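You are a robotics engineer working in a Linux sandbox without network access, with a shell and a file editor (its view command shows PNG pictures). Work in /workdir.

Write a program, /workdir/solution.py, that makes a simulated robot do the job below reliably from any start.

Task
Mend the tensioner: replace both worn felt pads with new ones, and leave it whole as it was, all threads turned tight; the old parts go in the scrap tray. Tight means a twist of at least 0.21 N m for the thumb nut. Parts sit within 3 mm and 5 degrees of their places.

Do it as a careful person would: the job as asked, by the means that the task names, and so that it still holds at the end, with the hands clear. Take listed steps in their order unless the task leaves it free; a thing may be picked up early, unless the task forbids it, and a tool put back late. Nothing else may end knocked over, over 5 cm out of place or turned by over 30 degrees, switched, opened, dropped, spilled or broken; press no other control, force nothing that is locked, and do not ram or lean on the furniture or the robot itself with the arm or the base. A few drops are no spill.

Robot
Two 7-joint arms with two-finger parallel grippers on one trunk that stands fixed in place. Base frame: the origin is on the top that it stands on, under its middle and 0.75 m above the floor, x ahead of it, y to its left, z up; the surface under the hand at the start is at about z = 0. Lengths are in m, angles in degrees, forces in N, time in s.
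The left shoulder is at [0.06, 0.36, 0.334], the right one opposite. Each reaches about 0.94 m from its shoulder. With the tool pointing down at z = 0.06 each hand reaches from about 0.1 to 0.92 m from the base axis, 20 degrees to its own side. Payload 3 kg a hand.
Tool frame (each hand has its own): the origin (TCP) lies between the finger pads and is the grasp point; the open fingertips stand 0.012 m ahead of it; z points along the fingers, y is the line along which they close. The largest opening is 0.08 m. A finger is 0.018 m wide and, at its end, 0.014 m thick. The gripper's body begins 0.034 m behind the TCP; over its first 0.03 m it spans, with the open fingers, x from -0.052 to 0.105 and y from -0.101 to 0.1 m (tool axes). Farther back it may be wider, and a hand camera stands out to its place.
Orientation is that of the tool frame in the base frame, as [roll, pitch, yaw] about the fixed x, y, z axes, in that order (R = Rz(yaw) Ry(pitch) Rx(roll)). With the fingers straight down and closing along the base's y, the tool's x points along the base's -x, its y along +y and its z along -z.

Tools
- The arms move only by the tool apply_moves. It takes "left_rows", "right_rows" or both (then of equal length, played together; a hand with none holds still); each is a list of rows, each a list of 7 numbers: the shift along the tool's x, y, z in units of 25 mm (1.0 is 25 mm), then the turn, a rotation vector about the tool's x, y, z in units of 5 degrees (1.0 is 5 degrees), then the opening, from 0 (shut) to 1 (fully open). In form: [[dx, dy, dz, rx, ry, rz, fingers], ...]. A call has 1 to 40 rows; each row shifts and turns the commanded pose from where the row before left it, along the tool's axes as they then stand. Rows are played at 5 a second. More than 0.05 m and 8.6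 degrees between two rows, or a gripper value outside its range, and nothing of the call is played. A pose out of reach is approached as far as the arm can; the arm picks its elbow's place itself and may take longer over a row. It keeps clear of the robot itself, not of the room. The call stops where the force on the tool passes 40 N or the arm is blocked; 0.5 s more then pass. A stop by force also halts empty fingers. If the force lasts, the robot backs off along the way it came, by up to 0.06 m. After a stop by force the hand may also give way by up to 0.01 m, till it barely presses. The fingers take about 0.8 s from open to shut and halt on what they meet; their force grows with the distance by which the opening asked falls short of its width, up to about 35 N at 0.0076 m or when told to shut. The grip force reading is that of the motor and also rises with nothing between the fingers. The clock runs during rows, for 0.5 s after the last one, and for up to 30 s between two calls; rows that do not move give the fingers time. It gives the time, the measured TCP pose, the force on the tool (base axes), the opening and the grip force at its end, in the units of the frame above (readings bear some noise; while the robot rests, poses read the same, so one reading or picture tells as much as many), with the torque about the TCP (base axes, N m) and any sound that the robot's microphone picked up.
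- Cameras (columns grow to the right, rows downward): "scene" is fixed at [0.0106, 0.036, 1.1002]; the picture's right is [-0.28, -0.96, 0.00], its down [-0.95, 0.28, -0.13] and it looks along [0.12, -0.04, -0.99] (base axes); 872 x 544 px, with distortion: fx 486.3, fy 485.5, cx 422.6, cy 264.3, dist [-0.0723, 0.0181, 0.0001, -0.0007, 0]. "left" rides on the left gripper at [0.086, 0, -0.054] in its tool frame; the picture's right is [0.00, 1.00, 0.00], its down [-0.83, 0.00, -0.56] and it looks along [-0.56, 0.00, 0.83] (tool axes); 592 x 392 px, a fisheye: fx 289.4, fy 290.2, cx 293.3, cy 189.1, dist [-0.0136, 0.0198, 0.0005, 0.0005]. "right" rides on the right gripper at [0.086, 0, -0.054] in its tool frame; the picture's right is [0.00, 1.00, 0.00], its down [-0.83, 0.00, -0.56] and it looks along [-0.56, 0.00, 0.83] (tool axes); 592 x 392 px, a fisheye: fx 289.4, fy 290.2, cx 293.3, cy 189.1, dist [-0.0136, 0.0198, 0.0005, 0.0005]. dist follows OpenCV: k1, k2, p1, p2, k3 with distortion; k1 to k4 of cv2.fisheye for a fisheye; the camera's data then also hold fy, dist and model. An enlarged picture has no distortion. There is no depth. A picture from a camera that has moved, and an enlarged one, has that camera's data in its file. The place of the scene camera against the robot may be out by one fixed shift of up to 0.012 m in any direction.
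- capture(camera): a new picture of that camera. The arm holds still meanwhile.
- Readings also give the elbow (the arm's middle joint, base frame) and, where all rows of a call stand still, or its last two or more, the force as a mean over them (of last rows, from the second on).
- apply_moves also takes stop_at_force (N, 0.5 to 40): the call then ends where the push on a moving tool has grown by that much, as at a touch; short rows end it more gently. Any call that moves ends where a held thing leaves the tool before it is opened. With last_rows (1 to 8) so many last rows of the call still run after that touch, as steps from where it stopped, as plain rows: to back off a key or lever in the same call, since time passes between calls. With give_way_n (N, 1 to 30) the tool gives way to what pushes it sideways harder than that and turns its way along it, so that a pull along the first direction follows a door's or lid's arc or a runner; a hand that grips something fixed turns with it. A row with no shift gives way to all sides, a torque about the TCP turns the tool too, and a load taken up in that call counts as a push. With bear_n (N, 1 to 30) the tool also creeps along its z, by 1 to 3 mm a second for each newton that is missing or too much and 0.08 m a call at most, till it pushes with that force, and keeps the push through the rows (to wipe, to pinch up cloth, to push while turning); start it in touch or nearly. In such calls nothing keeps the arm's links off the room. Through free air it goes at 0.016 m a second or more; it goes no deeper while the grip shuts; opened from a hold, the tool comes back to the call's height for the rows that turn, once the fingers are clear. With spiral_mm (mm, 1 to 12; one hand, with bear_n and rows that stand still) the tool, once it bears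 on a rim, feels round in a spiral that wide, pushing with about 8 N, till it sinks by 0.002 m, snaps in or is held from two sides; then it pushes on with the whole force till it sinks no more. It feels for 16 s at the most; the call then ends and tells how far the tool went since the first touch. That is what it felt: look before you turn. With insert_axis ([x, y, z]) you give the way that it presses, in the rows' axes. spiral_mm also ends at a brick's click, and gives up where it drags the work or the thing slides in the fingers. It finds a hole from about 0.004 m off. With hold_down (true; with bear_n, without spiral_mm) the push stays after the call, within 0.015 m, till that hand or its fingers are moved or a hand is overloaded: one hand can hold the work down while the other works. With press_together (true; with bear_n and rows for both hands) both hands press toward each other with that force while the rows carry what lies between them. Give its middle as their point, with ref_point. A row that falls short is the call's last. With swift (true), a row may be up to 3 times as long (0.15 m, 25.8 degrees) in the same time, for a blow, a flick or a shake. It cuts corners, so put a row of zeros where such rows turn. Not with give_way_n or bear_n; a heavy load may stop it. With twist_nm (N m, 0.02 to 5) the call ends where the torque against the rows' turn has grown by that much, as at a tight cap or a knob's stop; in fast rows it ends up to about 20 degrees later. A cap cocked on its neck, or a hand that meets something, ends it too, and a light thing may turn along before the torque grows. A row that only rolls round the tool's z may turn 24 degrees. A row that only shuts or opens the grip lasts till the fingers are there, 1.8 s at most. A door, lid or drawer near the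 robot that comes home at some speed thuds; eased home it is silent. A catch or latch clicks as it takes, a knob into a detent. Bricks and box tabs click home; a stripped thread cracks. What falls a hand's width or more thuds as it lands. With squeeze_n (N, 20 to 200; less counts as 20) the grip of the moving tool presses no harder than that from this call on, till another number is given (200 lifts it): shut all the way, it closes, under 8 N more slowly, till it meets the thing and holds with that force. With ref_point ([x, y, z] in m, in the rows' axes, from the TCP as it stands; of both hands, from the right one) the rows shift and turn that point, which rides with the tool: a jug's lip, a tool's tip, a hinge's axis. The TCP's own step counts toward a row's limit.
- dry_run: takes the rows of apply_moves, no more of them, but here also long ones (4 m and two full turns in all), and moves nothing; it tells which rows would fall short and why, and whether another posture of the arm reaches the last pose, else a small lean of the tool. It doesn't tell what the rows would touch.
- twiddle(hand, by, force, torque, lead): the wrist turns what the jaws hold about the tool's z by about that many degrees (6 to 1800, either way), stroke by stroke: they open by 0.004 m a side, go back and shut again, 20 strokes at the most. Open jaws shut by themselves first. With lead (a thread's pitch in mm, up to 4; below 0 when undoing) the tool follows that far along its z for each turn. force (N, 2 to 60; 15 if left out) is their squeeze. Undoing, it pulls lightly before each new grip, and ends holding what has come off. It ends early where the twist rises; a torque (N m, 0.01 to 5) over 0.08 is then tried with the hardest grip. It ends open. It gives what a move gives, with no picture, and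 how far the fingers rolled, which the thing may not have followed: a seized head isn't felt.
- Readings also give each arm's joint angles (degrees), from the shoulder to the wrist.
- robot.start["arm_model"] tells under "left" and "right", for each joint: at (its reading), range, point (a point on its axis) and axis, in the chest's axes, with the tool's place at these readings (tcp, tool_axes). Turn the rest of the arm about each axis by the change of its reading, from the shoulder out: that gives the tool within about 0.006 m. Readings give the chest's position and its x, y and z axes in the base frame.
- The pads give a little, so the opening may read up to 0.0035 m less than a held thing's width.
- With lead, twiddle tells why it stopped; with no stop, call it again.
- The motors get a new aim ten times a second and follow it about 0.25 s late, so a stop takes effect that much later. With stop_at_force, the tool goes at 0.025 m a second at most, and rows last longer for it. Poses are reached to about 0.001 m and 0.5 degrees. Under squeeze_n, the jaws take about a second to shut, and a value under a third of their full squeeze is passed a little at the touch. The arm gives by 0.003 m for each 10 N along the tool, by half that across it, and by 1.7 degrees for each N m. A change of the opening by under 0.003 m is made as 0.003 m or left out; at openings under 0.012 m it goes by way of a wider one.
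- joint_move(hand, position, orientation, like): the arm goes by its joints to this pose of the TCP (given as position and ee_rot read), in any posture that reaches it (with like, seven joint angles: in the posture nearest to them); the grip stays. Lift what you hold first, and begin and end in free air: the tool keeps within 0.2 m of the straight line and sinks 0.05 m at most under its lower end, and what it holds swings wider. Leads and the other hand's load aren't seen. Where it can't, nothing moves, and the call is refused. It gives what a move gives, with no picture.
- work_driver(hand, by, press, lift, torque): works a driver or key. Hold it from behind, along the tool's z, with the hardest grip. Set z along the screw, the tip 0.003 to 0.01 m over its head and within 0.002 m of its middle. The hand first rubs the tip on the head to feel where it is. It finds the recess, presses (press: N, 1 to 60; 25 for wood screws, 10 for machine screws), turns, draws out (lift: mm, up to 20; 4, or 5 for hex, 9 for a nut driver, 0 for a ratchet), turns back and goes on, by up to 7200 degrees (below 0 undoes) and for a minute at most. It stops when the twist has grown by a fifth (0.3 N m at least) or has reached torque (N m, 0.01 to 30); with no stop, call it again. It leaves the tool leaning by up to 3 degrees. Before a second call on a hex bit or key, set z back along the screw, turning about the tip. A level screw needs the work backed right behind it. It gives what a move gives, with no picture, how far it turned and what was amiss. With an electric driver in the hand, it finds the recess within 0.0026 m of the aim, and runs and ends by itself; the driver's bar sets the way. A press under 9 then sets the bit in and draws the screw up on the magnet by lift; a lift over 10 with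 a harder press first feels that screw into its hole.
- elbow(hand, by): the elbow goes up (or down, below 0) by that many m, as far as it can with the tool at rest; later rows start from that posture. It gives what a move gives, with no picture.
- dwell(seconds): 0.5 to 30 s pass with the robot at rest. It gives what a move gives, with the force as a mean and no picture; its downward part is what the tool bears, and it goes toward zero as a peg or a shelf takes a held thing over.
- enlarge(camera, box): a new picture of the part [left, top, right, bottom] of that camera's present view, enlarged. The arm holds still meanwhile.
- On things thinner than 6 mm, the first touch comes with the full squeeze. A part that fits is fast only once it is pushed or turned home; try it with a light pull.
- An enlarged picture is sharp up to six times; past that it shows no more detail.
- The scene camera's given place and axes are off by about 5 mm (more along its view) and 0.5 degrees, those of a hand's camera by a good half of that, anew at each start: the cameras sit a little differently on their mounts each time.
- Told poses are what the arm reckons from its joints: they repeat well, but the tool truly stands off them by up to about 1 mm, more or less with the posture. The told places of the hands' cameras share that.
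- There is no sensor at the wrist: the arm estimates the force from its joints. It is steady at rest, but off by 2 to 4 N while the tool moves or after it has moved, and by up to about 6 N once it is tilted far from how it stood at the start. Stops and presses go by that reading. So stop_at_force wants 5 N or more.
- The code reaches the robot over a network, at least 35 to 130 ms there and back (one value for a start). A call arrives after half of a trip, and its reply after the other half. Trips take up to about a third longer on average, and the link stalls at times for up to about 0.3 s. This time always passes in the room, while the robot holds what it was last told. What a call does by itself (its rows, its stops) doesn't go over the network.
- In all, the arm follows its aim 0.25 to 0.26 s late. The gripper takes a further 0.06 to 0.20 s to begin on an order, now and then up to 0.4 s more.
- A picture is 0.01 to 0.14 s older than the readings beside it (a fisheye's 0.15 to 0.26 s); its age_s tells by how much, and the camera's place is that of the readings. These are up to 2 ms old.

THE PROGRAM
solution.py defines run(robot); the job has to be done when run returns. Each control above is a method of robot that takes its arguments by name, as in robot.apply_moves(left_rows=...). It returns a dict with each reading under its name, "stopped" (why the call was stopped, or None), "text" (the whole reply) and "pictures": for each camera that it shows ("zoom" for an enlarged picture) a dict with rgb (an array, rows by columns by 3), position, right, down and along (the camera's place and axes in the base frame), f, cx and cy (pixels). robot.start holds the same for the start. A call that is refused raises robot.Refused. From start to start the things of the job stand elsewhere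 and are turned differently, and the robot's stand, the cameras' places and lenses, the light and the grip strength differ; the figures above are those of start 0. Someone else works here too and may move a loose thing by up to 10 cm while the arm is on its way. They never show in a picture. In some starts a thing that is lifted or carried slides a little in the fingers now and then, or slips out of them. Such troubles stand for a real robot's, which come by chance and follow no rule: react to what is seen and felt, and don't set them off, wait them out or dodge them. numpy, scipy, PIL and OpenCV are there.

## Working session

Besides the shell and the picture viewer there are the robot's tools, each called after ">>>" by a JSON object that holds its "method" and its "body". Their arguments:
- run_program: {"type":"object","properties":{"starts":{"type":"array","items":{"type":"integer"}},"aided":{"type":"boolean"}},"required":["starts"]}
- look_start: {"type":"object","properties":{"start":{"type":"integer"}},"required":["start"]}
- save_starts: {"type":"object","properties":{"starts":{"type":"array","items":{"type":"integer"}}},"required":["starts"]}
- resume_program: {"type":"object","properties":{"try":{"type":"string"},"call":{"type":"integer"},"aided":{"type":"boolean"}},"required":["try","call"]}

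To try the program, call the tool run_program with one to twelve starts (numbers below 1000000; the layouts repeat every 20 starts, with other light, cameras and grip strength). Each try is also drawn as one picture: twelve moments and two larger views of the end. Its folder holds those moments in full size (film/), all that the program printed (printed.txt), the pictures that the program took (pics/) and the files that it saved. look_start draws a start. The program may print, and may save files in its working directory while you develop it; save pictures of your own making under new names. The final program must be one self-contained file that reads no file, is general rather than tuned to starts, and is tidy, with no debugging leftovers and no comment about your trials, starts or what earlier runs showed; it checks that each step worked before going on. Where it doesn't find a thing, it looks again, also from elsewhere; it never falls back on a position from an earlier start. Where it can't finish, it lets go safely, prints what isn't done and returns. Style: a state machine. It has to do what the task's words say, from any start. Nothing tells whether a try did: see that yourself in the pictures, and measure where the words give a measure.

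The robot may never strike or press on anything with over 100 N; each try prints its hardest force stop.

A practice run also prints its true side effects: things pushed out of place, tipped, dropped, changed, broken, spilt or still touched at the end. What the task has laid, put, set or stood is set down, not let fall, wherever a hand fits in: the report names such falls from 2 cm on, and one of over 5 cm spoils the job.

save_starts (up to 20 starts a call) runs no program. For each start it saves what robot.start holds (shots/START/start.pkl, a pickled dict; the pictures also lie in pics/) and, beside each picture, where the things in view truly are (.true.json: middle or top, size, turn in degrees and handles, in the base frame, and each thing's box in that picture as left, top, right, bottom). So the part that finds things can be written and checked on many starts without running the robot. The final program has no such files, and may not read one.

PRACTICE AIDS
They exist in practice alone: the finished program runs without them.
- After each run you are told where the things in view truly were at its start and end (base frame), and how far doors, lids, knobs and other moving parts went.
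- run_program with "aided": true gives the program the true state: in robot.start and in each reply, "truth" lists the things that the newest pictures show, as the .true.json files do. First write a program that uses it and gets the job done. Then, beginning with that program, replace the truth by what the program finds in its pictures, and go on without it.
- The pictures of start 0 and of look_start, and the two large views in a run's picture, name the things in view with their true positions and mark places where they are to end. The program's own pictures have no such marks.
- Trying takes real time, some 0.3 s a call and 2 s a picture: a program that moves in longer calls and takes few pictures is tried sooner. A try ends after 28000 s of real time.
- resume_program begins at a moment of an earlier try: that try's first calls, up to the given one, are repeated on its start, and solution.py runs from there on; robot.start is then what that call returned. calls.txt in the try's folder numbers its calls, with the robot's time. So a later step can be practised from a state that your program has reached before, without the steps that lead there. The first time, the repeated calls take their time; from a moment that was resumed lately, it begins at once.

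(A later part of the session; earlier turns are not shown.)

```bash
cd /workdir; cat dev/src/50_job*
```

```text
# ---------------------------------------------------------------------------------------------
# The job
# ---------------------------------------------------------------------------------------------

LOOKOUTS = [Stance(np.array(point), heading, pitch) for point, heading, pitch in (
    ([0.36, -0.20, 0.36], -90, 12), ([0.27, 0.10, 0.31], -90, 12), ([0.24, 0.24, 0.31], -90, 20),
    ([0.22, 0.12, 0.31], 0, 12), ([0.24, 0.10, 0.31], -200, 20), ([0.40, -0.25, 0.31], -200, 12),
    ([0.36, -0.15, 0.31], -20, 12))]
LEFT_ARM_AWAY = dict(position=[0.367, 0.419, 0.832], orientation=[-173.0, 8.9, -179.1],
                     like=[60, -8, -60, 35, 0, 140, 0])

TO_UNDO, OFF, TO_TIGHTEN, TIGHT = 'to undo', 'off', 'to tighten', 'tight'
HALF_TURNS = 13                 # from where a nut's thread takes until it is home
LEAD = 0.000625                 # of half a turn
UNDO_FROM, TIGHTEN_FROM = -160, 20
LEAST_TWIST, AMPLE_TWIST = 0.27, 0.45
PATIENCE, MOST_STEPS = 20, 200


class Job:
    """The state machine. Each state is a method that returns the next state."""

    def __init__(self, robot):
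        self.robot, self.arm, self.left_arm = robot, Arm(robot, 'right'), Arm(robot, 'left')
        self.bench, self.mount, self.mat = Bench(), np.zeros(6), None
        self.site = self.tray = None        # the frames of the guard in its place, and of the tray
        self.stack = list(WORN_STACK)
        self.nuts, self.half_turns = [TO_UNDO, TO_UNDO], [HALF_TURNS, HALF_TURNS]
        self.idle_twist = []
        self.loose, self.scrap = [], []     # parts on the bench; poses of pads in the tray's frame
        self.refuted, self.taken = [], []   # parts that were not there; places found occupied
        self.held = self.hold = None        # the kind in the hand, and its frame in the tool's
        self.astray = None                  # a kind that may have stayed on the studs
        self.views, self.tour = [], iter(LOOKOUTS)
        self.resume = self.make_room

    def run(self):
        state, troubles = self.make_room, 0
        for _ in range(MOST_STEPS):
            try:
                state = state()
            except (Trouble, self.robot.Refused) as trouble:
                print(f'Trouble in {state.__name__}: {trouble}')
                state, troubles = self.recover, troubles + 1
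            if state is None:
                return
            if troubles > PATIENCE:
                break
        self.give_up()

    # ----- states: getting ready

    def make_room(self):
        left = self.left_arm
        left.move(left.stance.at_height(0.45), replace(left.stance, p=np.array([0.46, 0.40, 0.68])))
        self.resume = self.survey
        self.robot.joint_move(hand='left', **LEFT_ARM_AWAY)
        self.arm.move(self.arm.stance.at_height(0.42), replace(LOOKOUTS[0].at_height(0.42), heading=-135))
        return self.survey

    def survey(self):
        """Find the tensioner by its guard, seen alike from two places."""
        views = []
        for lookout in LOOKOUTS:
            self.arm.move(lookout)
            views.append(self.look())
            for guard in find(views[-1], GUARD, GUARD_TOP, 0.5, studs_with_nuts)[:1]:
                self.arm.move(Stance(guard.at_height(HIGH).p + [-0.02, 0.03, 0], -90, 12))
                views.append(self.look())
                for again in find(views[-1], GUARD, GUARD_TOP, 0.6, studs_with_nuts):
                    if apart(guard.p, again.p) < 0.025:
                        self.site, self.views = again.facing(-90), views
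                        return self.measure
        raise Trouble('the tensioner is not in sight')

    def measure(self):
        """Look at the guard from all round, for its exact place and the camera's."""
        views = []
        for swing, z in ((0, 0.22), (-80, 0.13), (0, 0.12), (80, 0.13)):
            self.arm.move(Stance(self.site.at_height(z).p, self.site.yaw + swing))
            views.append(self.look())
        mount, site = calibrate(views, self.site, studs_with_nuts)
        if min(support(view, GUARD, site, studs_with_nuts(site)) for view in views) < 0.75:
            raise Trouble('the guard could not be measured')
        self.mount, self.site = mount, site
        for view in [*self.views, views[0]][::-1]:
            view.camera = view.told.nudged(mount)
            self.note_tray(view)
            self.note(view, NEW_PAD)
        self.resume = self.decide
        return self.decide

    def decide(self):
        if self.held is WORN_PAD:
            return self.discard
        if self.held is not None:
            if self.held is not self.wanted or not self.holds_squarely():
                return self.set_aside
            return self.start_nut if self.held is NUT else self.fit_part
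        if TO_UNDO in self.nuts:
            return self.undo_nut
        if TO_TIGHTEN in self.nuts:
            return self.tighten_nut
        if self.wanted is not None:
            return self.fetch
        return self.lift_off if self.stack != MENDED_STACK[:len(self.stack)] else self.inspect

    # ----- states: taking apart

    def undo_nut(self):
        stud = self.nuts.index(TO_UNDO)
        self.reach_nut(stud, UNDO_FROM)
        for _ in range(HALF_TURNS + 8):
            self.grip_nut(stud, UNDO_FROM)
            self.arm.move(replace(self.arm.stance, heading=UNDO_FROM + 180), swing=22.5)
            self.half_turns[stud] = max(-1, self.half_turns[stud] - 1)
            if self.half_turns[stud] < 0 and self.arm.feel(self.arm.height + 0.008, 8, 0.002, slack=0.01):
                self.nuts[stud], self.held, self.hold = OFF, NUT, plain_hold(NUT)
                self.rise()
                return self.set_aside
        raise Trouble('a thumb nut does not come off')

    def lift_off(self):
        part = Part(self.stack[-1], self.seat(self.stack))
        self.go(Grasp().stance(part).at_height(TRAVEL))
        self.astray = self.stack.pop()
        if not self.sits(self.look(), part, bare_studs(self.site)):
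            raise Trouble(f'the {part.kind.name} is not seen on the stack')
        self.take(part, Grasp())
        return self.decide

    def set_aside(self):
        kind, room = self.held, self.room()
        leeway = 0.006 if self.measure_hold() else 0.02
        way, goal = self.plan(room, map(self.stance_for, parking_places(kind, self.site, room, self.loose)))
        self.arm.move(*way)
        part = Part(kind, goal.frame @ self.hold)
        self.put_down(goal, leeway)
        self.loose.insert(0, part)
        if not self.sight(part):
            raise Trouble(f'the {kind.name} is not where it was put')
        return self.decide

    def discard(self):
        if self.tray is None:
            self.look_about(self.note_tray)
        tray = self.tray
        floors = [TRAY_FLOOR + level * WORN_PAD.height for level in range(len(self.scrap) + 1)]
        way, goal = self.plan(self.room(), map(self.stance_for, tray_places(tray, floors)))
        self.arm.move(*way)
        if not self.note_tray(self.look()):
            self.look_about(self.note_tray)
            return self.discard
        if apart(self.tray.p, tray.p) > 0.004 or abs(wrap(self.tray.yaw - tray.yaw)) > 3:
            return self.discard
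        pad = goal.frame @ self.hold
        self.put_down(goal, 0.012)
        view = self.look()
        self.note_tray(view)
        for seen in patches(view, WORN_PAD, pad.p[2]):
            if apart(seen.p, pad.p) < 0.025 and self.in_tray(seen):
                self.scrap.append(self.tray.inverse() @ seen)
                return self.decide
        raise Trouble('the worn pad is not seen in the tray')

    # ----- states: putting together

    def fetch(self):
        kind = self.wanted
        part = next((part for part in self.loose if part.kind is kind), None)
        if part is None:
            self.look_about(lambda view: self.note(view, kind))
            return self.fetch
        options = {grasp.stance(part): grasp for grasp in grasps(part)}
        try:
            way, goal = self.plan(self.room(part), options)
        except Trouble:
            self.forget(part)
            raise
        self.arm.move(*way)
        grasp, planned = options[goal], part.pose
        if not self.sight(part) or apart(part.pose.p, planned.p) > 0.012:
            return self.fetch
        self.arm.move(grasp.stance(part).raised(NEAR))
        if not self.sight(part) or apart(part.pose.p, planned.p) > 0.016:
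            self.arm.move(way[-1])
            return self.fetch
        self.take(part, grasp)
        self.loose.remove(part)
        return self.decide

    def fit_part(self):
        """Lower the held part over the studs."""
        kind = self.held
        seat = self.seat([*self.stack, kind])
        above = seat.at_height(STUD_TOP + kind.height + 0.012)
        self.go(self.stance_for(seat).at_height(TRAVEL))
        self.arm.move(self.stance_for(above))
        if not (self.measure_hold() and self.holds_squarely()):
            self.rise()
            return self.set_aside
        self.astray = kind
        self.arm.settle(self.stance_for(above))
        home = self.stance_for(seat).p[2]
        for _ in range(3):
            if self.arm.feel(home - (0.0005 if kind.soft else 0.004), shift=0.002):
                break
            if self.arm.height < home + 0.002:
                break
            self.arm.feel_round(8, 3)
        if self.arm.height > home + 0.003:
            raise Trouble(f'the {kind.name} does not go down on the studs')
        self.let_go()
        self.arm.feel(STUD_TOP + 0.014, 10, 0.005)
        self.arm.move(Grasp().stance(Part(kind, seat)).at_height(TRAVEL))
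        if not self.sits(self.look(), Part(kind, seat), bare_studs(self.site)):
            raise Trouble(f'the {kind.name} does not sit in its place')
        self.stack.append(kind)
        self.astray = None
        return self.decide

    def start_nut(self):
        stud = self.nuts.index(OFF)
        seat = Frame.level(*studs(self.site)[stud][:2], NUT_TOP + HALF_TURNS * LEAD, TIGHTEN_FROM)
        self.go(self.stance_for(seat).at_height(TRAVEL))
        if not (self.measure_hold() and self.holds_squarely()):
            return self.set_aside
        goal = self.stance_for(seat)
        self.arm.settle(goal.raised(0.015))
        if self.arm.feel(goal.p[2] - 0.006, shift=0.002):
            raise Trouble('the thumb nut met no stud')
        if self.arm.height > goal.p[2] + 0.004:
            self.arm.feel_round(6, 3)
        if self.arm.height > goal.p[2] + 0.004:
            raise Trouble('the thumb nut does not go onto its stud')
        self.let_go()
        self.nuts[stud], self.half_turns[stud] = TO_TIGHTEN, 0
        return self.tighten_nut

    def tighten_nut(self):
        stud = self.nuts.index(TO_TIGHTEN)
        self.reach_nut(stud, TIGHTEN_FROM)
        twist = 0.0
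        for _ in range(HALF_TURNS + 10):
            self.grip_nut(stud, TIGHTEN_FROM)
            end = replace(self.arm.stance, heading=TIGHTEN_FROM - 180)
            if self.half_turns[stud] < HALF_TURNS - 2 and not self.arm.play([end], swing=22.5, twist_nm=0.3):
                self.idle_twist.append(self.arm.read('moment')[2])
            else:
                twist = self.turn_by_feel(end)
            if twist >= LEAST_TWIST:
                break
            self.half_turns[stud] += self.arm.stance.heading < end.heading + 90
        if twist < LEAST_TWIST or self.half_turns[stud] < HALF_TURNS - 4:
            self.nuts[stud], self.half_turns[stud] = TO_UNDO, min(self.half_turns[stud], HALF_TURNS)
            raise Trouble('a thumb nut does not come home tight on its thread')
        print(f'A thumb nut is tight, at {twist:.2f} N m.')
        self.nuts[stud] = TIGHT
        self.rise()
        return self.decide

    def inspect(self):
        self.go(Stance(self.site.at_height(TRAVEL).p, self.site.yaw))
        if not self.sits(self.look(), Part(GUARD, self.site), studs_with_nuts(self.site)):
            raise Trouble('the guard is not seen in its place')
        self.go(LOOKOUTS[0])
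        print('The tensioner is mended.')

    # ----- states: when something has gone wrong

    def recover(self):
        if self.resume != self.decide:
            self.arm.move(self.arm.stance.at_height(max(HIGH, self.arm.stance.p[2])))
            return self.resume
        self.arm.rest()
        if not self.grips(self.held):
            self.held = None
            self.arm.fingers(min(WIDE_OPEN, max(0.04, self.arm.read('opening') + 0.01)))
        self.rise()
        if self.held is not None:
            return self.set_aside
        return self.decide if self.astray is None else self.sound_stack

    def sound_stack(self):
        """Feel how high the stack is, to learn whether the last part handled is still on the studs."""
        kind = self.astray
        self.go(Stance(self.site.at_height(TRAVEL).p, self.site.yaw, opening=0.0))
        self.arm.feel(max(0.046, self.seat(self.stack).p[2] + 0.010), 8)
        top = self.arm.height - 0.012
        self.rise()
        if abs(top - self.seat([*self.stack, kind]).p[2]) < 0.003:
            self.stack.append(kind)
        elif top > self.seat([*self.stack, kind]).p[2]:
            part = Part(kind, self.site.at_height(top))
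            self.arm.move(Grasp().stance(part).at_height(TRAVEL))
            self.take(part, Grasp())
        self.astray = None
        return self.decide

    def give_up(self):
        try:
            if self.held is not None:
                self.rise()
                self.set_aside()
        except (Trouble, self.robot.Refused):
            self.arm.play([self.arm.stance.at_height(0.012)], 0.004, stop_at_force=6)
        self.arm.fingers(min(WIDE_OPEN, self.arm.read('opening') + 0.02))
        self.arm.play([self.arm.stance.at_height(HIGH)])
        print(f'Not finished. On the studs: {", ".join(kind.name for kind in self.stack) or "nothing"}; '
              f'thumb nuts: {" and ".join(self.nuts)}; worn pads in the tray: {len(self.scrap)} of 2.')

    # ----- what is known

    @property
    def wanted(self):
        """The kind of part to be brought next, if any."""
        if self.stack.count(WORN_PAD) + len(self.scrap) < 2:
            return WORN_PAD
        if self.stack == MENDED_STACK:
            return NUT if OFF in self.nuts else None
        return MENDED_STACK[len(self.stack)] if self.stack == MENDED_STACK[:len(self.stack)] else None

    @property
    def scrapped(self):
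        return [Part(WORN_PAD, self.tray @ pose) for pose in self.scrap]

    def seat(self, stack):
        """The pose of the top part of a stack."""
        return self.site.at_height(PEDESTAL_TOP + sum(kind.height for kind in stack))

    def fixed_boxes(self):
        return tensioner_boxes(self.site) + (tray_boxes(self.tray) if self.tray else [])

    def room(self, but=None):
        boxes = self.fixed_boxes() + self.taken + [box_of(part) for part in self.loose + self.scrapped if part is not but]
        return Room(self.bench, boxes, [box_of(but)] if but else [])

    def in_tray(self, pose):
        return bool(Box(self.tray, TRAY.length, TRAY.width).covers(pose.apply(underside(WORN_PAD))).all())

    def grips(self, kind):
        """Whether the fingers are shut on something as wide as a part of this kind."""
        return (kind is not None and abs(self.arm.read('opening') - kind.width) < 0.008
                and self.arm.read('finger_force') > 1.0)

    def holds_squarely(self):
        slide = plain_hold(self.held).inverse() @ self.hold
        return abs(slide.p[0]) < 0.006 and abs(slide.p[2]) < 0.003 and slide.angle < 4

    def stance_for(self, pose):
        """How the hand must stand for the part that it holds to have a pose."""
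        tool = pose @ self.hold.inverse()
        return Stance.of(tool, self.arm.stance.opening, natural_heading(tool.p))

    # ----- looking

    def look(self):
        self.arm.rest()
        picture = self.robot.capture(camera='right')['pictures']['right']
        if self.mat is None:
            self.mat = mat_colour(View(picture, self.mount, (1, 1, 1)))
        view = View(picture, self.mount, self.mat)
        if self.held is not PLATE:      # which mirrors the mat
            self.bench.add(view)
        return view

    def look_about(self, finds):
        """Look from one place after another until a picture shows what is sought."""
        for lookout in self.tour:
            way = self.route(self.room(), replace(lookout, opening=self.arm.stance.opening if self.held else WIDE_OPEN))
            if way:
                self.arm.move(*way)
                if finds(self.look()):
                    return
        self.tour, self.refuted = iter(LOOKOUTS), []
        raise Trouble('what is sought is nowhere in sight')

    def note(self, view, kind):
        """Remember what may be loose parts of a kind. Returns whether there were new ones."""
        count, room = len(self.loose), self.room()
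        for guess in patches(view, kind, kind.height):
            known = any(apart(guess.p, part.pose.p) < 0.02 for part in self.loose + self.scrapped + self.refuted)
            if not known and apart(guess.p, self.site.p) > 0.035 and room.lies_open(kind, guess):
                pose = snap_level(view, kind, guess, 0.008)
                if support(view, kind, pose) > 0.5:
                    self.loose.append(Part(kind, pose))
        return len(self.loose) > count

    def forget(self, part):
        self.loose.remove(part)
        self.refuted.append(part)

    def note_tray(self, view):
        for tray in find(view, TRAY, TRAY.height, 0.55)[:1]:
            self.tray = tray.facing(self.tray.yaw if self.tray else -90)
            return True
        return False

    def sight(self, part):
        """Bring a loose part's pose up to date. If it has gone, see whether it lies elsewhere."""
        view, kind = self.look(), part.kind
        floor = max([box.pose.p[2] for box in self.fixed_boxes() if box.covers(part.pose.p)], default=0.0)
        pose = snap_level(view, kind, part.pose.at_height(floor + kind.height), 0.012)
        if not is_there(view, kind, pose):
            self.forget(part)
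            self.note(view, kind)
            return False
        part.pose = pose
        return True

    def sits(self, view, part, uprights):
        """Whether a part is seen in its place on the studs."""
        pose = vote(view, part.kind, part.pose, (0.0015, 0.0015, 0, 0, 0, 1.5), uprights)
        pose = fit(view, part.kind, pose, (0.001, 0.001, 0.001, 0, 0, 1), uprights)
        return support(view, part.kind, pose, uprights) > 0.55

    def measure_hold(self):
        """See how the part sits in the fingers. Returns whether that could be told."""
        view, kind, tool = self.look(), self.held, self.arm.frame
        if not self.grips(kind):
            raise Trouble(f'the {kind.name} has left the fingers')
        if kind.soft:
            kind = replace(kind, width=self.arm.read('opening'))
        pose = vote(view, kind, tool @ self.hold, (0.011, 0, 0.004, 0, 8, 0))
        pose = fit(view, kind, pose, (0.002, 0.0004, 0.002, 0.3, 2, 0 if kind is NUT else 0.3))
        if not is_there(view, kind, pose, least=0.6):
            return False
        self.hold = tool.inverse() @ pose
        return True

    # ----- doing

    def route(self, room, goal, below=()):
        """A free way in reach to a stance, from which the hand can go on to those below."""
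        here = self.arm.stance
        load = NO_LOAD if self.held is None else self.hold.apply(underside(self.held))
        if not all(may_reach(stance) and room.takes(stance, load) for stance in (*below[::-1], goal)):
            return None
        hub = Stance(self.site.at_height(TRAVEL).p, self.site.yaw)
        for check in (True, False):
            free = (way for way, low in ways(here, goal, hub) if low == check and all(
                may_reach(s, 160) and (not low or room.takes(s, load)) for s in steps(here, way, 0.02, 10)))
            for way in islice(free, 2):
                if self.arm.reaches([*way, *below]):
                    return way
        return None

    def plan(self, room, goals):
        """The first of these low stances that can be reached, and the way to its hover."""
        for goal in goals:
            way = self.route(room, hover_over(goal), (goal.raised(NEAR), goal))
            if way:
                return way, goal
        raise Trouble('there is no room for the hand')

    def go(self, goal):
        way = self.route(self.room(), goal)
        if way is None:
            raise Trouble('there is no free way')
        self.arm.move(*way)

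    def rise(self):
        """Go up to the height for travel, by feel as long as the fingers are among things."""
        if not self.arm.feel(max(self.arm.stance.p[2], min(self.arm.stance.p[2] + 0.025, 0.105)), 15, 0.005):
            raise Trouble('the hand is caught')
        self.arm.move(self.arm.stance.at_height(max(TRAVEL, self.arm.stance.p[2])), shift=0.015)

    def shut(self, kind):
        """Shut the fingers on a part. Returns whether they hold it.

        On felt they start from close by, and again if they have overshot.
        """
        if not kind.soft:
            self.arm.fingers(shut_on(kind))
            return self.grips(kind)
        for gap in (0.003, 0.004, 0.0025, 0.005):
            self.arm.fingers(kind.width + gap)
            self.arm.fingers(shut_on(kind))
            self.arm.rest()
            if 1.8 < self.arm.read('finger_force') < 7:
                break
        return self.grips(kind)

    def take(self, part, grasp):
        """Shut the fingers on a part and lift it, slowly as long as it may be on the studs."""
        kind, goal = part.kind, grasp.stance(part)
        self.arm.settle(goal.raised(NEAR))
        if not self.arm.feel(goal.p[2], 8) and self.arm.height > goal.p[2] + 0.003:
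            raise Trouble(f'the fingers met something over the {kind.name}')
        if not self.shut(kind):
            raise Trouble(f'the fingers did not shut on the {kind.name}')
        self.held, self.hold = kind, grasp.hold(part)
        self.tour, self.refuted = iter(LOOKOUTS), []
        on_studs = apart(goal.p, self.site.p) < 0.02
        if not self.arm.feel(STUD_TOP + 0.025 if on_studs else goal.p[2] + 0.02, 15, 0.004):
            raise Trouble(f'the {kind.name} is caught')
        self.arm.move(replace(hover_over(goal), opening=shut_on(kind)), shift=0.02)
        if not self.grips(kind):
            raise Trouble(f'the {kind.name} has left the fingers')

    def put_down(self, goal, leeway):
        kind = self.held
        self.arm.move(goal.raised(NEAR), shift=0.02)
        self.arm.feel(goal.p[2] - (0.0005 if kind.soft else 0.004))
        if self.arm.height > goal.p[2] + leeway:
            self.taken.append(box_of(Part(kind, self.arm.frame @ self.hold)))
            raise Trouble(f'something lies where the {kind.name} was to go')
        self.let_go()
        self.astray = None
        goal = replace(goal, opening=self.arm.stance.opening)
        self.arm.move(goal.raised(NEAR), hover_over(goal), shift=0.02)

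    def let_go(self):
        self.arm.fingers(self.held.width + 0.01)
        self.held = self.hold = None

    def nut_stance(self, stud, heading):
        z = NUT_TOP + NUT.grip_height + max(0, HALF_TURNS - self.half_turns[stud]) * LEAD
        return Stance(np.array([*studs(self.site)[stud][:2], z]), heading, opening=NUT.width + 0.01)

    def reach_nut(self, stud, heading):
        goal = self.nut_stance(stud, heading)
        if np.linalg.norm(goal.p - self.arm.stance.p) > 0.008:
            self.go(goal.at_height(TRAVEL))
            self.arm.settle(goal.raised(0.025))
            if not self.arm.feel(goal.p[2], 8, 0.005):
                raise Trouble('the fingers met something over a thumb nut')

    def grip_nut(self, stud, heading):
        """Open, swing back to the start of a stroke, and shut on the nut."""
        here, start = self.arm.stance, self.nut_stance(stud, heading)
        self.arm.move(replace(here, opening=start.opening), replace(start, heading=here.heading), start, start,
                      replace(start, opening=0.0), swing=22.5)
        if abs(self.arm.read('opening') - NUT.width) > 0.004:
            raise Trouble('the fingers did not shut on a thumb nut')

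    def turn_by_feel(self, end):
        """Turn a nut on in small steps. Returns the twist at which it came to bear, or 0.

        With a weak grip the fingers ride over the knurl, and so open a little, before the twist is ample.
        The reading has an offset, so the twist is taken as its fall when the fingers open.
        """
        idle = np.median(self.idle_twist or [0.0])
        twists, narrowest = [], self.arm.read('opening')
        for stance in steps(self.arm.stance, [end], 0.01, 6):
            self.arm.move(stance)
            twists.append(self.arm.read('moment')[2])
            narrowest = min(narrowest, self.arm.read('opening'))
            rides, peak = self.arm.read('opening') > narrowest + 0.0004, max(twists[-4:])
            if peak - idle > (LEAST_TWIST if rides else AMPLE_TWIST):
                self.arm.fingers(NUT.width + 0.01)
                return peak - self.arm.read('moment')[2]
        return 0.0


def run(robot):
    Job(robot).run()
```

```bash
cd /workdir; cat dev/build.sh dev/dbg.py dev/ov.py dev/sm.sh dev/st.sh dev/sub.py; ls runs | tail -12; ls runs/024_start302; nproc; free -g
```

```text
#!/bin/bash
# build.sh [final]
cd /workdir/dev
cat src/*.py > /workdir/solution.py
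if [ "$1" != final ]; then
  S=$(python - <<'P'
import re
s=open('/workdir/solution.py').read()
s=s[s.index('# ----- states'):s.index('# ----- what is known')]
print(re.findall(r'def (\w+)\(self\)',s))
P
)
  echo "STATES = $S" >> /workdir/solution.py; cat dbg.py >> /workdir/solution.py
fi
python -m py_compile /workdir/solution.py && python -m pyflakes /workdir/solution.py 2>/dev/null; wc -l /workdir/solution.py


# ======================= development only =======================
import os as _os, time as _time, pickle as _pickle, traceback as _tb
_LOG = open('log.txt', 'w')
def _log(*a): print(*a, file=_LOG, flush=True)
def _f(fr): return '(%s|%s)' % (' '.join('%.1f' % v for v in fr.p * 1000), ' '.join('%.1f' % v for v in Rotation.from_matrix(fr.R).as_euler('xyz', degrees=True)))
class _Proxy:
    def __init__(s, r): s.r = r; s.start = r.start; s.Refused = r.Refused; s.n = 0; s.t = 0; s.dry = 0; s.truth = None; s.pic = 0
    def __getattr__(s, name):
        def call(**kw):
            s.n += 1
            out = getattr(s.r, name)(**kw)
            if name == 'dry_run':
                s.dry += 1; m = out.get('right hand would fall short')
                if m: _log('   dry', s.n, m[m.index('('):][:90])
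            elif name == 'capture':
                s.truth = out.get('truth'); s.pic = s.n
                if s.truth: _log('   truth', s.n, ' '.join('%s%s/%s/%s' % (t['name'].split()[0][:4], [round(v * 1000) for v in t.get('centre', t.get('top'))], t['yaw'], t.get('tilt', 0)) for t in s.truth if t['name'] not in ('leaflet', 'stock carton')).replace(', ', ','))
            else:
                s.t = out['t']
                extra = [l for l in out['text'].split('\n') if not l.startswith(('left', 'right', 'chest', 't:', 'head', 'stopped', 'stops so'))]
                _log('   %d t%.1f' % (s.n, s.t), {k: (len(v) if k.endswith('rows') else v) for k, v in kw.items() if k in ('right_rows', 'stop_at_force', 'bear_n', 'twist_nm')}, [round(v * 1000, 1) for v in out['right_position']], out['right_ee_rot'], 'F', out['right_contact_force'], 'Mz', out['right_moment'][2], 'op', out['right_opening'], out['right_finger_force'], (out['stopped'] or '')[30:90], extra or '')
            return out
        return call
_P = None
_look = Job.look
def look(self):
    v = _look(self); v.n = _P.pic; v.tool = self.arm.frame
    return v
Job.look = look
_support = support
_SEEN = []
def support(view, kind, pose, uprights=()):
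    s = _support(view, kind, pose, uprights)
    c = top_colours(view, kind, pose); r, _, b = np.median(c / c[:, 1:2], axis=0); g = c[:, 1]
    _log('  see', view.n, kind.name, _f(pose), 'sup %.2f r%.2f b%.2f g%.0f groove%.2f' % (s, r, b, np.median(g), g[6:15].min() / min(np.median(g[:6]), np.median(g[15:]))))
    _SEEN.append(dict(n=view.n, kind=kind.name, w=kind.width, p=pose.p, R=pose.R, up=list(uprights), s=s, state=_P.state, tool=(view.tool.p, view.tool.R), truth=_P.truth if view.n == _P.pic else None))
    return s
_check = Job.measure_hold
def measure_hold(self):
    r = _check(self); _log('  hold', r, self.held.name, _f(plain_hold(self.held).inverse() @ self.hold)); return r
Job.measure_hold = measure_hold
def print(*a, _p=print, **k):
    if k.get('file') or not str(a[0]).startswith('Trouble'): _p(*a, **k)
def _wrap_state(name):
    f = getattr(Job, name)
    def g(self):
        _P.state = name; c0 = _time.process_time()
        _log('STATE', name, 'call', _P.n, 't%.0f' % _P.t, 'held', self.held and self.held.name, [k.name.split()[0] for k in self.stack], self.nuts, self.half_turns, 'loose', [(p.kind.name, (p.pose.p[:2] * 1000).round().tolist()) for p in self.loose], 'dry', _P.dry, 'cpu%.0f' % c0)
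        if name == 'decide':
            _pickle.dump({k: v for k, v in self.__dict__.items() if k in ('mount', 'mat')} | dict(seen=_SEEN, heights=self.bench.heights), open('state.pkl', 'wb'))
        try: return f(self)
        except (Trouble, self.robot.Refused) as e:
            _log('TROUBLE', name, _P.n, str(e)[:200]); raise
    g.__name__ = name
    setattr(Job, name, g)
for _n in STATES: _wrap_state(_n)
def run(robot):
    global _P
    _P = _Proxy(robot); _P.state = ''
    job = Job(_P)
    try: job.run()
    except Exception:
        _log(_tb.format_exc()); print(_tb.format_exc()[-400:])
    _pickle.dump(dict(mount=job.mount, mat=job.mat, seen=_SEEN, heights=job.bench.heights), open('state.pkl', 'wb'))
    _log('END t%.0f calls %d dry %d' % (_P.t, _P.n, _P.dry))
# ov.py rundir out cols cell [n or n:kindprefix]...   overlays of logged sightings
import pickle,glob,sys,json,os
for f in sorted(glob.glob('/workdir/dev/src/[0-4]*.py')): exec(open(f).read())
KINDS={k.name:k for k in (NUT,GUARD,PLATE,NEW_PAD,WORN_PAD,TRAY)}
def kind_of(s):
    k=KINDS[s['kind']]; return replace(k,width=s.get('w',k.width)) if k.soft else k
def load(d):
    return pickle.load(open(f'{d}/state.pkl','rb'))
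def view(d,n,S=None):
    S=S or load(d); caps=[int(l.split()[0]) for l in open(f'{d}/calls.txt') if 'capture' in l]
    fs=sorted(glob.glob(f'{d}/pics/*_right.png'),key=lambda f:int(os.path.basename(f).split('_')[0]))[1:]; f=fs[caps.index(n)]
    P=json.load(open(f[:-3]+'json')); P['rgb']=cv2.imread(f)[:,:,::-1]
    v=View(P,S['mount'],S['mat']); v.raw=P['rgb']; return v
def draw(v,kind,pose,up=(),s=3,pad=25):
    e=Edges(v,kind,pose,2.5,up); im=cv2.resize(v.raw[:,:,::-1],None,fx=s,fy=s,interpolation=cv2.INTER_CUBIC).copy()
    if len(e.pixels)==0: return im
    o,t=e.peaks()
    for p,oo,tt in zip(e.pixels,o,t): cv2.circle(im,tuple(((p+.5)*s-.5).round().astype(int).tolist()),2,(0,0,255) if abs(oo)>1 or tt<.2 else (255,0,0),-1)
    m=(e.pixels.min(0)+e.pixels.max(0))/2; h=np.ptp(e.pixels,axis=0).max()/2+pad
    a=np.maximum((m-h)*s,0).astype(int); b=((m+h)*s).astype(int)
    return im[a[1]:b[1],a[0]:b[0]]
def sheet(ims,out,cols,cell):
    rows=[]
    ims2=[]
    for im,t in ims:
        k=cell/max(im.shape[:2]); im=cv2.resize(im,None,fx=k,fy=k,interpolation=cv2.INTER_AREA)[:cell,:cell].copy(); cv2.putText(im,t,(4,14),0,.45,(255,0,255),1); ims2.append(im)
    for i in range(0,len(ims2),cols):
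        r=ims2[i:i+cols]; o=np.zeros((max(x.shape[0] for x in r),cell*cols,3),np.uint8)
        for j,x in enumerate(r): o[:x.shape[0],j*cell:j*cell+x.shape[1]]=x
        rows.append(o)
    cv2.imwrite(out,np.vstack(rows))
if __name__=='__main__':
    out,cols,cell=sys.argv[1],int(sys.argv[2]),int(sys.argv[3]); ims=[]
    for a in sys.argv[4:]:
        if a.startswith('runs/'): d='/workdir/'+a; S=load(d); continue
        if a=='map':
            h=S['heights']; ims.append((cv2.applyColorMap(np.uint8(h[::-1,::-1]/.28*255),cv2.COLORMAP_JET).repeat(3,0).repeat(3,1),'map')); continue
        n,_,k=a.partition(':'); n=int(n); v=view(d,n,S)
        ss=[s for s in S['seen'] if s['n']==n and s['kind'].startswith(k)] if k!='raw' else []
        if not ss: ims.append((v.raw[:,:,::-1].copy(),f'{d[-3:]} {n}'))
        for s in ss[:1]: ims.append((draw(v,kind_of(s),Frame(s['p'],s['R']),s['up']),f"{d[-3:]} {n} {s['kind']} {s['s']:.2f}"))
    sheet(ims,out,cols,cell)
#!/bin/bash
# sm.sh run  : one line a start + troubles
for d in /workdir/runs/$1_*; do echo "== $(basename $d) $(tail -1 $d/log.txt | cut -c1-80) | $(tail -1 $d/printed.txt | cut -c1-100)"; grep TROUBLE $d/log.txt | sed 's/stopped in row [0-9]* (right hand): //; s/; the commanded.*//; s/TROUBLE //' | cut -c1-90 | head -${2:-6}; done
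#!/bin/bash
# st.sh run_start from to : log between two calls
awk -v a=$2 -v b=$3 '{ if ($1 ~ /^[0-9]+$/) n=$1; else if ($1=="truth"||$1=="dry") n=$2; if (n>=a && n<=b) print }' /workdir/runs/$1/log.txt | sed "s/'right_rows'/r/; s/'stop_at_force'/sf/; s/the force on the tool changed by as much as was asked.*/TOUCH/; s/, /,/g" | grep -v "${4:-^zzz}" | cut -c1-${5:-200}
def sub(f,a,b,n=1):
    f='/workdir/dev/src/'+f; s=open(f).read(); assert s.count(a)>=1,(f,a); assert n!=1 or s.count(a)==1,(f,a,s.count(a)); open(f,'w').write(s.replace(a,b))
def cut(f,a,b,new):
    f='/workdir/dev/src/'+f; s=open(f).read(); i=s.index(a); j=s.index(b,i) if b else len(s); open(f,'w').write(s[:i]+new+s[j:])
A,B,P_,J,F,V,K='30_arm.py','40_bench.py','45_plan.py','50_job.py','25_find.py','20_vision.py','10_parts.py'
020_start117
021_start0
021_start106
022_start0
022_start106
023_start0
024_start300
024_start301
024_start302
024_start303
024_start306
024_start317
calls.txt
film
film.png
log.txt
pics
printed.txt
solution.py
state.pkl
2
               total        used        free      shared  buff/cache   available
Mem:               3           0           3           0           0           3
Swap:              0           0           0
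```

View /workdir/runs/024_start306/film.png

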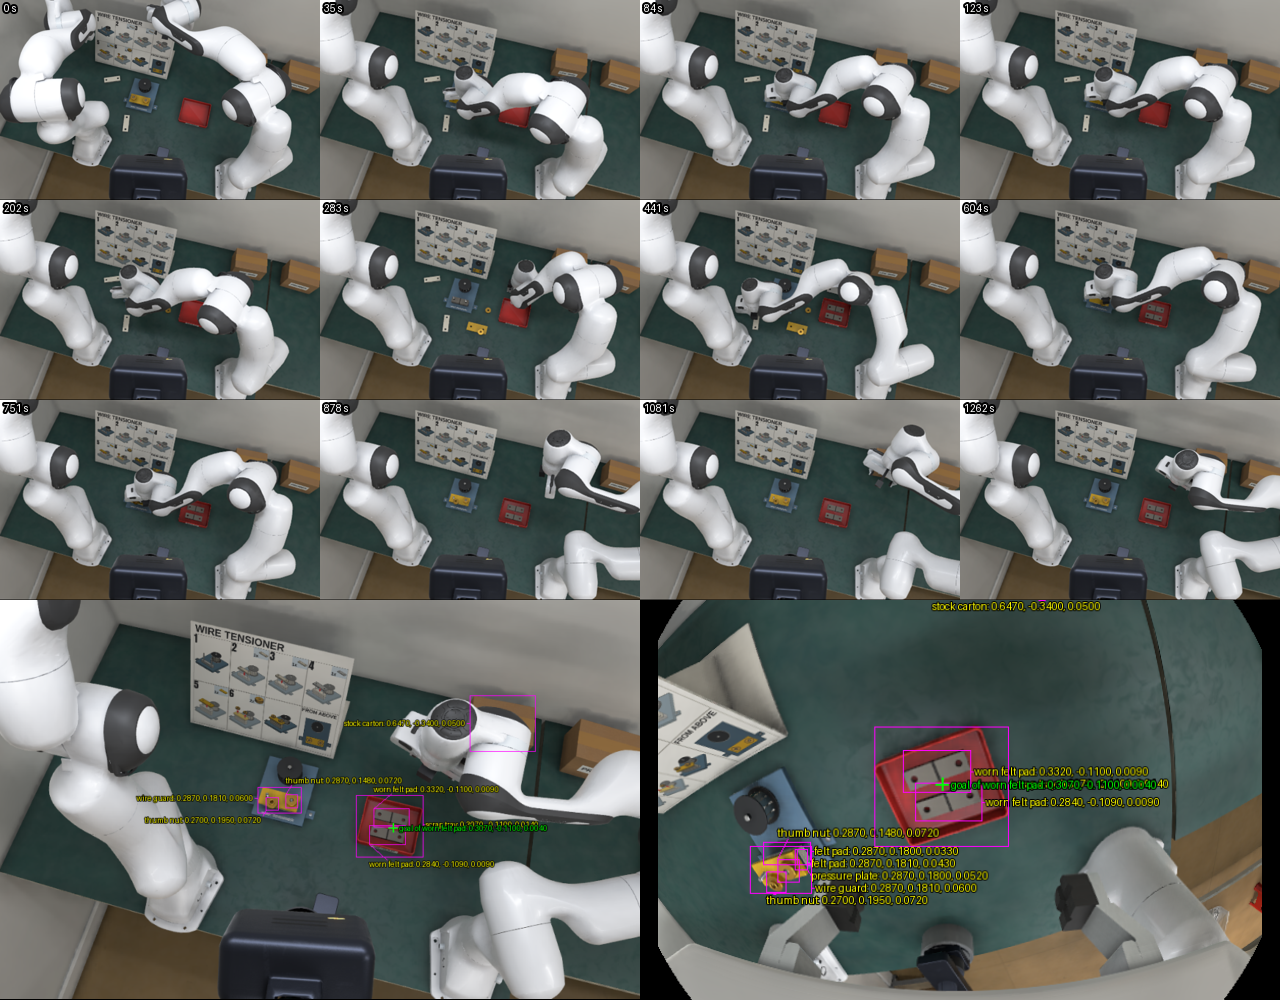

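```bash
cd /workdir; dev/sm.sh 024 8; grep -n "STATE\|TROUBLE" runs/024_start306/log.txt | cut -c1-220 | head -30
```

```text
== 024_start300 END t846 calls 639 dry 115 | Not finished. On the studs: new pad; thumb nuts: off and off; worn pads in the tray: 2 of 2.
fetch 255 the fingers did not shut on the new pad
fetch 275 there is no room for the hand
fetch 307 what is sought is nowhere in sight
fetch 319 there is no room for the hand
fetch 347 what is sought is nowhere in sight
fetch 359 there is no room for the hand
fetch 387 what is sought is nowhere in sight
fetch 399 there is no room for the hand
== 024_start301 END t1621 calls 1431 dry 215 | Not finished. On the studs: new pad, new pad, pressure plate, wire guard; thumb nuts: off and off; w
fetch 370 what is sought is nowhere in sight
fetch 418 what is sought is nowhere in sight
fetch 466 what is sought is nowhere in sight
fetch 514 what is sought is nowhere in sight
fetch 562 what is sought is nowhere in sight
fetch 610 what is sought is nowhere in sight
fetch 658 what is sought is nowhere in sight
fetch 706 what is sought is nowhere in sight
== 024_start302 END t477 calls 349 dry 19 | Not finished. On the studs: new pad; thumb nuts: off and off; worn pads in the tray: 2 of 2.
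set_aside 60 the held thing left the tool
set_aside 106 something lies where the thumb nut was to go
set_aside 119 the thumb nut is not where it was put
set_aside 257 there is no room for the hand
set_aside 262 there is no room for the hand
set_aside 267 there is no room for the hand
set_aside 272 there is no room for the hand
set_aside 277 there is no room for the hand
== 024_start303 END t1592 calls 1205 dry 151 | Not finished. On the studs: new pad, new pad, pressure plate, wire guard; thumb nuts: off and off; w
set_aside 60 the held thing left the tool
fetch 490 what is sought is nowhere in sight
fetch 669 what is sought is nowhere in sight
fetch 769 what is sought is nowhere in sight
fetch 813 what is sought is nowhere in sight
fetch 888 what is sought is nowhere in sight
fetch 932 what is sought is nowhere in sight
== 024_start306 END t1262 calls 1099 dry 245 | Not finished. On the studs: new pad, new pad, pressure plate, wire guard; thumb nuts: tight and off;
set_aside 107 the held thing left the tool
fetch 569 there is no room for the hand
fetch 573 what is sought is nowhere in sight
fetch 723 what is sought is nowhere in sight
fetch 735 there is no room for the hand
fetch 759 what is sought is nowhere in sight
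fetch 771 there is no room for the hand
fetch 795 what is sought is nowhere in sight
== 024_start317 END t977 calls 680 dry 80 | The tensioner is mended.
lift_off 121 the held thing left the tool
set_aside 262 there is no room for the hand
fetch 426 what is sought is nowhere in sight
fetch 555 what is sought is nowhere in sight
1:STATE make_room call 0 t0 held None ['worn', 'worn', 'pressure', 'wire'] ['to undo', 'to undo'] [13, 13] loose [] dry 0 cpu0
5:STATE survey call 3 t9 held None ['worn', 'worn', 'pressure', 'wire'] ['to undo', 'to undo'] [13, 13] loose [] dry 0 cpu0
16:STATE measure call 9 t15 held None ['worn', 'worn', 'pressure', 'wire'] ['to undo', 'to undo'] [13, 13] loose [] dry 0 cpu1
43:STATE decide call 21 t28 held None ['worn', 'worn', 'pressure', 'wire'] ['to undo', 'to undo'] [13, 13] loose [('new pad', [384.0, 369.0]), ('new pad', [162.0, 221.0])] dry 0 cpu3
44:STATE undo_nut call 21 t28 held None ['worn', 'worn', 'pressure', 'wire'] ['to undo', 'to undo'] [13, 13] loose [('new pad', [384.0, 369.0]), ('new pad', [162.0, 221.0])] dry 0 cpu3
80:STATE set_aside call 57 t125 held thumb nut ['worn', 'worn', 'pressure', 'wire'] ['off', 'to undo'] [-1, 13] loose [('new pad', [384.0, 369.0]), ('new pad', [162.0, 221.0])] dry 1 cpu3
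93:STATE decide call 67 t137 held None ['worn', 'worn', 'pressure', 'wire'] ['off', 'to undo'] [-1, 13] loose [('thumb nut', [285.0, 27.0]), ('new pad', [384.0, 369.0]), ('new pad', [162.0, 221.0])] dry 2 cpu3
94:STATE undo_nut call 67 t137 held None ['worn', 'worn', 'pressure', 'wire'] ['off', 'to undo'] [-1, 13] loose [('thumb nut', [285.0, 27.0]), ('new pad', [384.0, 369.0]), ('new pad', [162.0, 221.0])] dry 2 cpu3
130:STATE set_aside call 103 t231 held thumb nut ['worn', 'worn', 'pressure', 'wire'] ['off', 'off'] [-1, -1] loose [('thumb nut', [285.0, 27.0]), ('new pad', [384.0, 369.0]), ('new pad', [162.0, 221.0])] dry 3 cpu3
136:TROUBLE set_aside 107 stopped in row 4 (right hand): the held thing left the tool; the commanded pose is now the measured one
137:STATE recover call 107 t234 held thumb nut ['worn', 'worn', 'pressure', 'wire'] ['off', 'off'] [-1, -1] loose [('thumb nut', [285.0, 27.0]), ('new pad', [384.0, 369.0]), ('new pad', [162.0, 221.0])] dry 4 cpu4
142:STATE decide call 111 t237 held None ['worn', 'worn', 'pressure', 'wire'] ['off', 'off'] [-1, -1] loose [('thumb nut', [285.0, 27.0]), ('new pad', [384.0, 369.0]), ('new pad', [162.0, 221.0])] dry 4 cpu4
143:STATE lift_off call 111 t237 held None ['worn', 'worn', 'pressure', 'wire'] ['off', 'off'] [-1, -1] loose [('thumb nut', [285.0, 27.0]), ('new pad', [384.0, 369.0]), ('new pad', [162.0, 221.0])] dry 4 cpu4
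154:STATE decide call 121 t250 held wire guard ['worn', 'worn', 'pressure'] ['off', 'off'] [-1, -1] loose [('thumb nut', [285.0, 27.0]), ('new pad', [384.0, 369.0]), ('new pad', [162.0, 221.0])] dry 5 cpu4
155:STATE set_aside call 121 t250 held wire guard ['worn', 'worn', 'pressure'] ['off', 'off'] [-1, -1] loose [('thumb nut', [285.0, 27.0]), ('new pad', [384.0, 369.0]), ('new pad', [162.0, 221.0])] dry 5 cpu4
168:STATE decide call 131 t262 held None ['worn', 'worn', 'pressure'] ['off', 'off'] [-1, -1] loose [('wire guard', [180.0, 60.0]), ('thumb nut', [285.0, 27.0]), ('new pad', [384.0, 369.0]), ('new pad', [162.0, 221.0])] 
169:STATE lift_off call 131 t262 held None ['worn', 'worn', 'pressure'] ['off', 'off'] [-1, -1] loose [('wire guard', [180.0, 60.0]), ('thumb nut', [285.0, 27.0]), ('new pad', [384.0, 369.0]), ('new pad', [162.0, 221.0])
179:STATE decide call 140 t273 held pressure plate ['worn', 'worn'] ['off', 'off'] [-1, -1] loose [('wire guard', [180.0, 60.0]), ('thumb nut', [285.0, 27.0]), ('new pad', [384.0, 369.0]), ('new pad', [162.0, 221.0])] dr
180:STATE set_aside call 140 t273 held pressure plate ['worn', 'worn'] ['off', 'off'] [-1, -1] loose [('wire guard', [180.0, 60.0]), ('thumb nut', [285.0, 27.0]), ('new pad', [384.0, 369.0]), ('new pad', [162.0, 221.0])]
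193:STATE decide call 150 t287 held None ['worn', 'worn'] ['off', 'off'] [-1, -1] loose [('pressure plate', [436.0, -91.0]), ('wire guard', [180.0, 60.0]), ('thumb nut', [285.0, 27.0]), ('new pad', [384.0, 369.0]), ('new
194:STATE lift_off call 150 t287 held None ['worn', 'worn'] ['off', 'off'] [-1, -1] loose [('pressure plate', [436.0, -91.0]), ('wire guard', [180.0, 60.0]), ('thumb nut', [285.0, 27.0]), ('new pad', [384.0, 369.0]), ('n
208:STATE decide call 163 t305 held worn pad ['worn'] ['off', 'off'] [-1, -1] loose [('pressure plate', [436.0, -91.0]), ('wire guard', [180.0, 60.0]), ('thumb nut', [285.0, 27.0]), ('new pad', [384.0, 369.0]), ('new pad
209:STATE discard call 163 t305 held worn pad ['worn'] ['off', 'off'] [-1, -1] loose [('pressure plate', [436.0, -91.0]), ('wire guard', [180.0, 60.0]), ('thumb nut', [285.0, 27.0]), ('new pad', [384.0, 369.0]), ('new pa
221:STATE decide call 173 t316 held None ['worn'] ['off', 'off'] [-1, -1] loose [('pressure plate', [436.0, -91.0]), ('wire guard', [180.0, 60.0]), ('thumb nut', [285.0, 27.0]), ('new pad', [384.0, 369.0]), ('new pad', [
222:STATE lift_off call 173 t316 held None ['worn'] ['off', 'off'] [-1, -1] loose [('pressure plate', [436.0, -91.0]), ('wire guard', [180.0, 60.0]), ('thumb nut', [285.0, 27.0]), ('new pad', [384.0, 369.0]), ('new pad',
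234:STATE decide call 184 t331 held worn pad [] ['off', 'off'] [-1, -1] loose [('pressure plate', [436.0, -91.0]), ('wire guard', [180.0, 60.0]), ('thumb nut', [285.0, 27.0]), ('new pad', [384.0, 369.0]), ('new pad', [16
235:STATE discard call 184 t331 held worn pad [] ['off', 'off'] [-1, -1] loose [('pressure plate', [436.0, -91.0]), ('wire guard', [180.0, 60.0]), ('thumb nut', [285.0, 27.0]), ('new pad', [384.0, 369.0]), ('new pad', [1
247:STATE decide call 194 t342 held None [] ['off', 'off'] [-1, -1] loose [('pressure plate', [436.0, -91.0]), ('wire guard', [180.0, 60.0]), ('thumb nut', [285.0, 27.0]), ('new pad', [384.0, 369.0]), ('new pad', [162.0,
248:STATE fetch call 194 t342 held None [] ['off', 'off'] [-1, -1] loose [('pressure plate', [436.0, -91.0]), ('wire guard', [180.0, 60.0]), ('thumb nut', [285.0, 27.0]), ('new pad', [384.0, 369.0]), ('new pad', [162.0, 
264:STATE decide call 208 t361 held new pad [] ['off', 'off'] [-1, -1] loose [('pressure plate', [436.0, -91.0]), ('wire guard', [180.0, 60.0]), ('thumb nut', [285.0, 27.0]), ('new pad', [162.0, 221.0])] dry 13 cpu6
```

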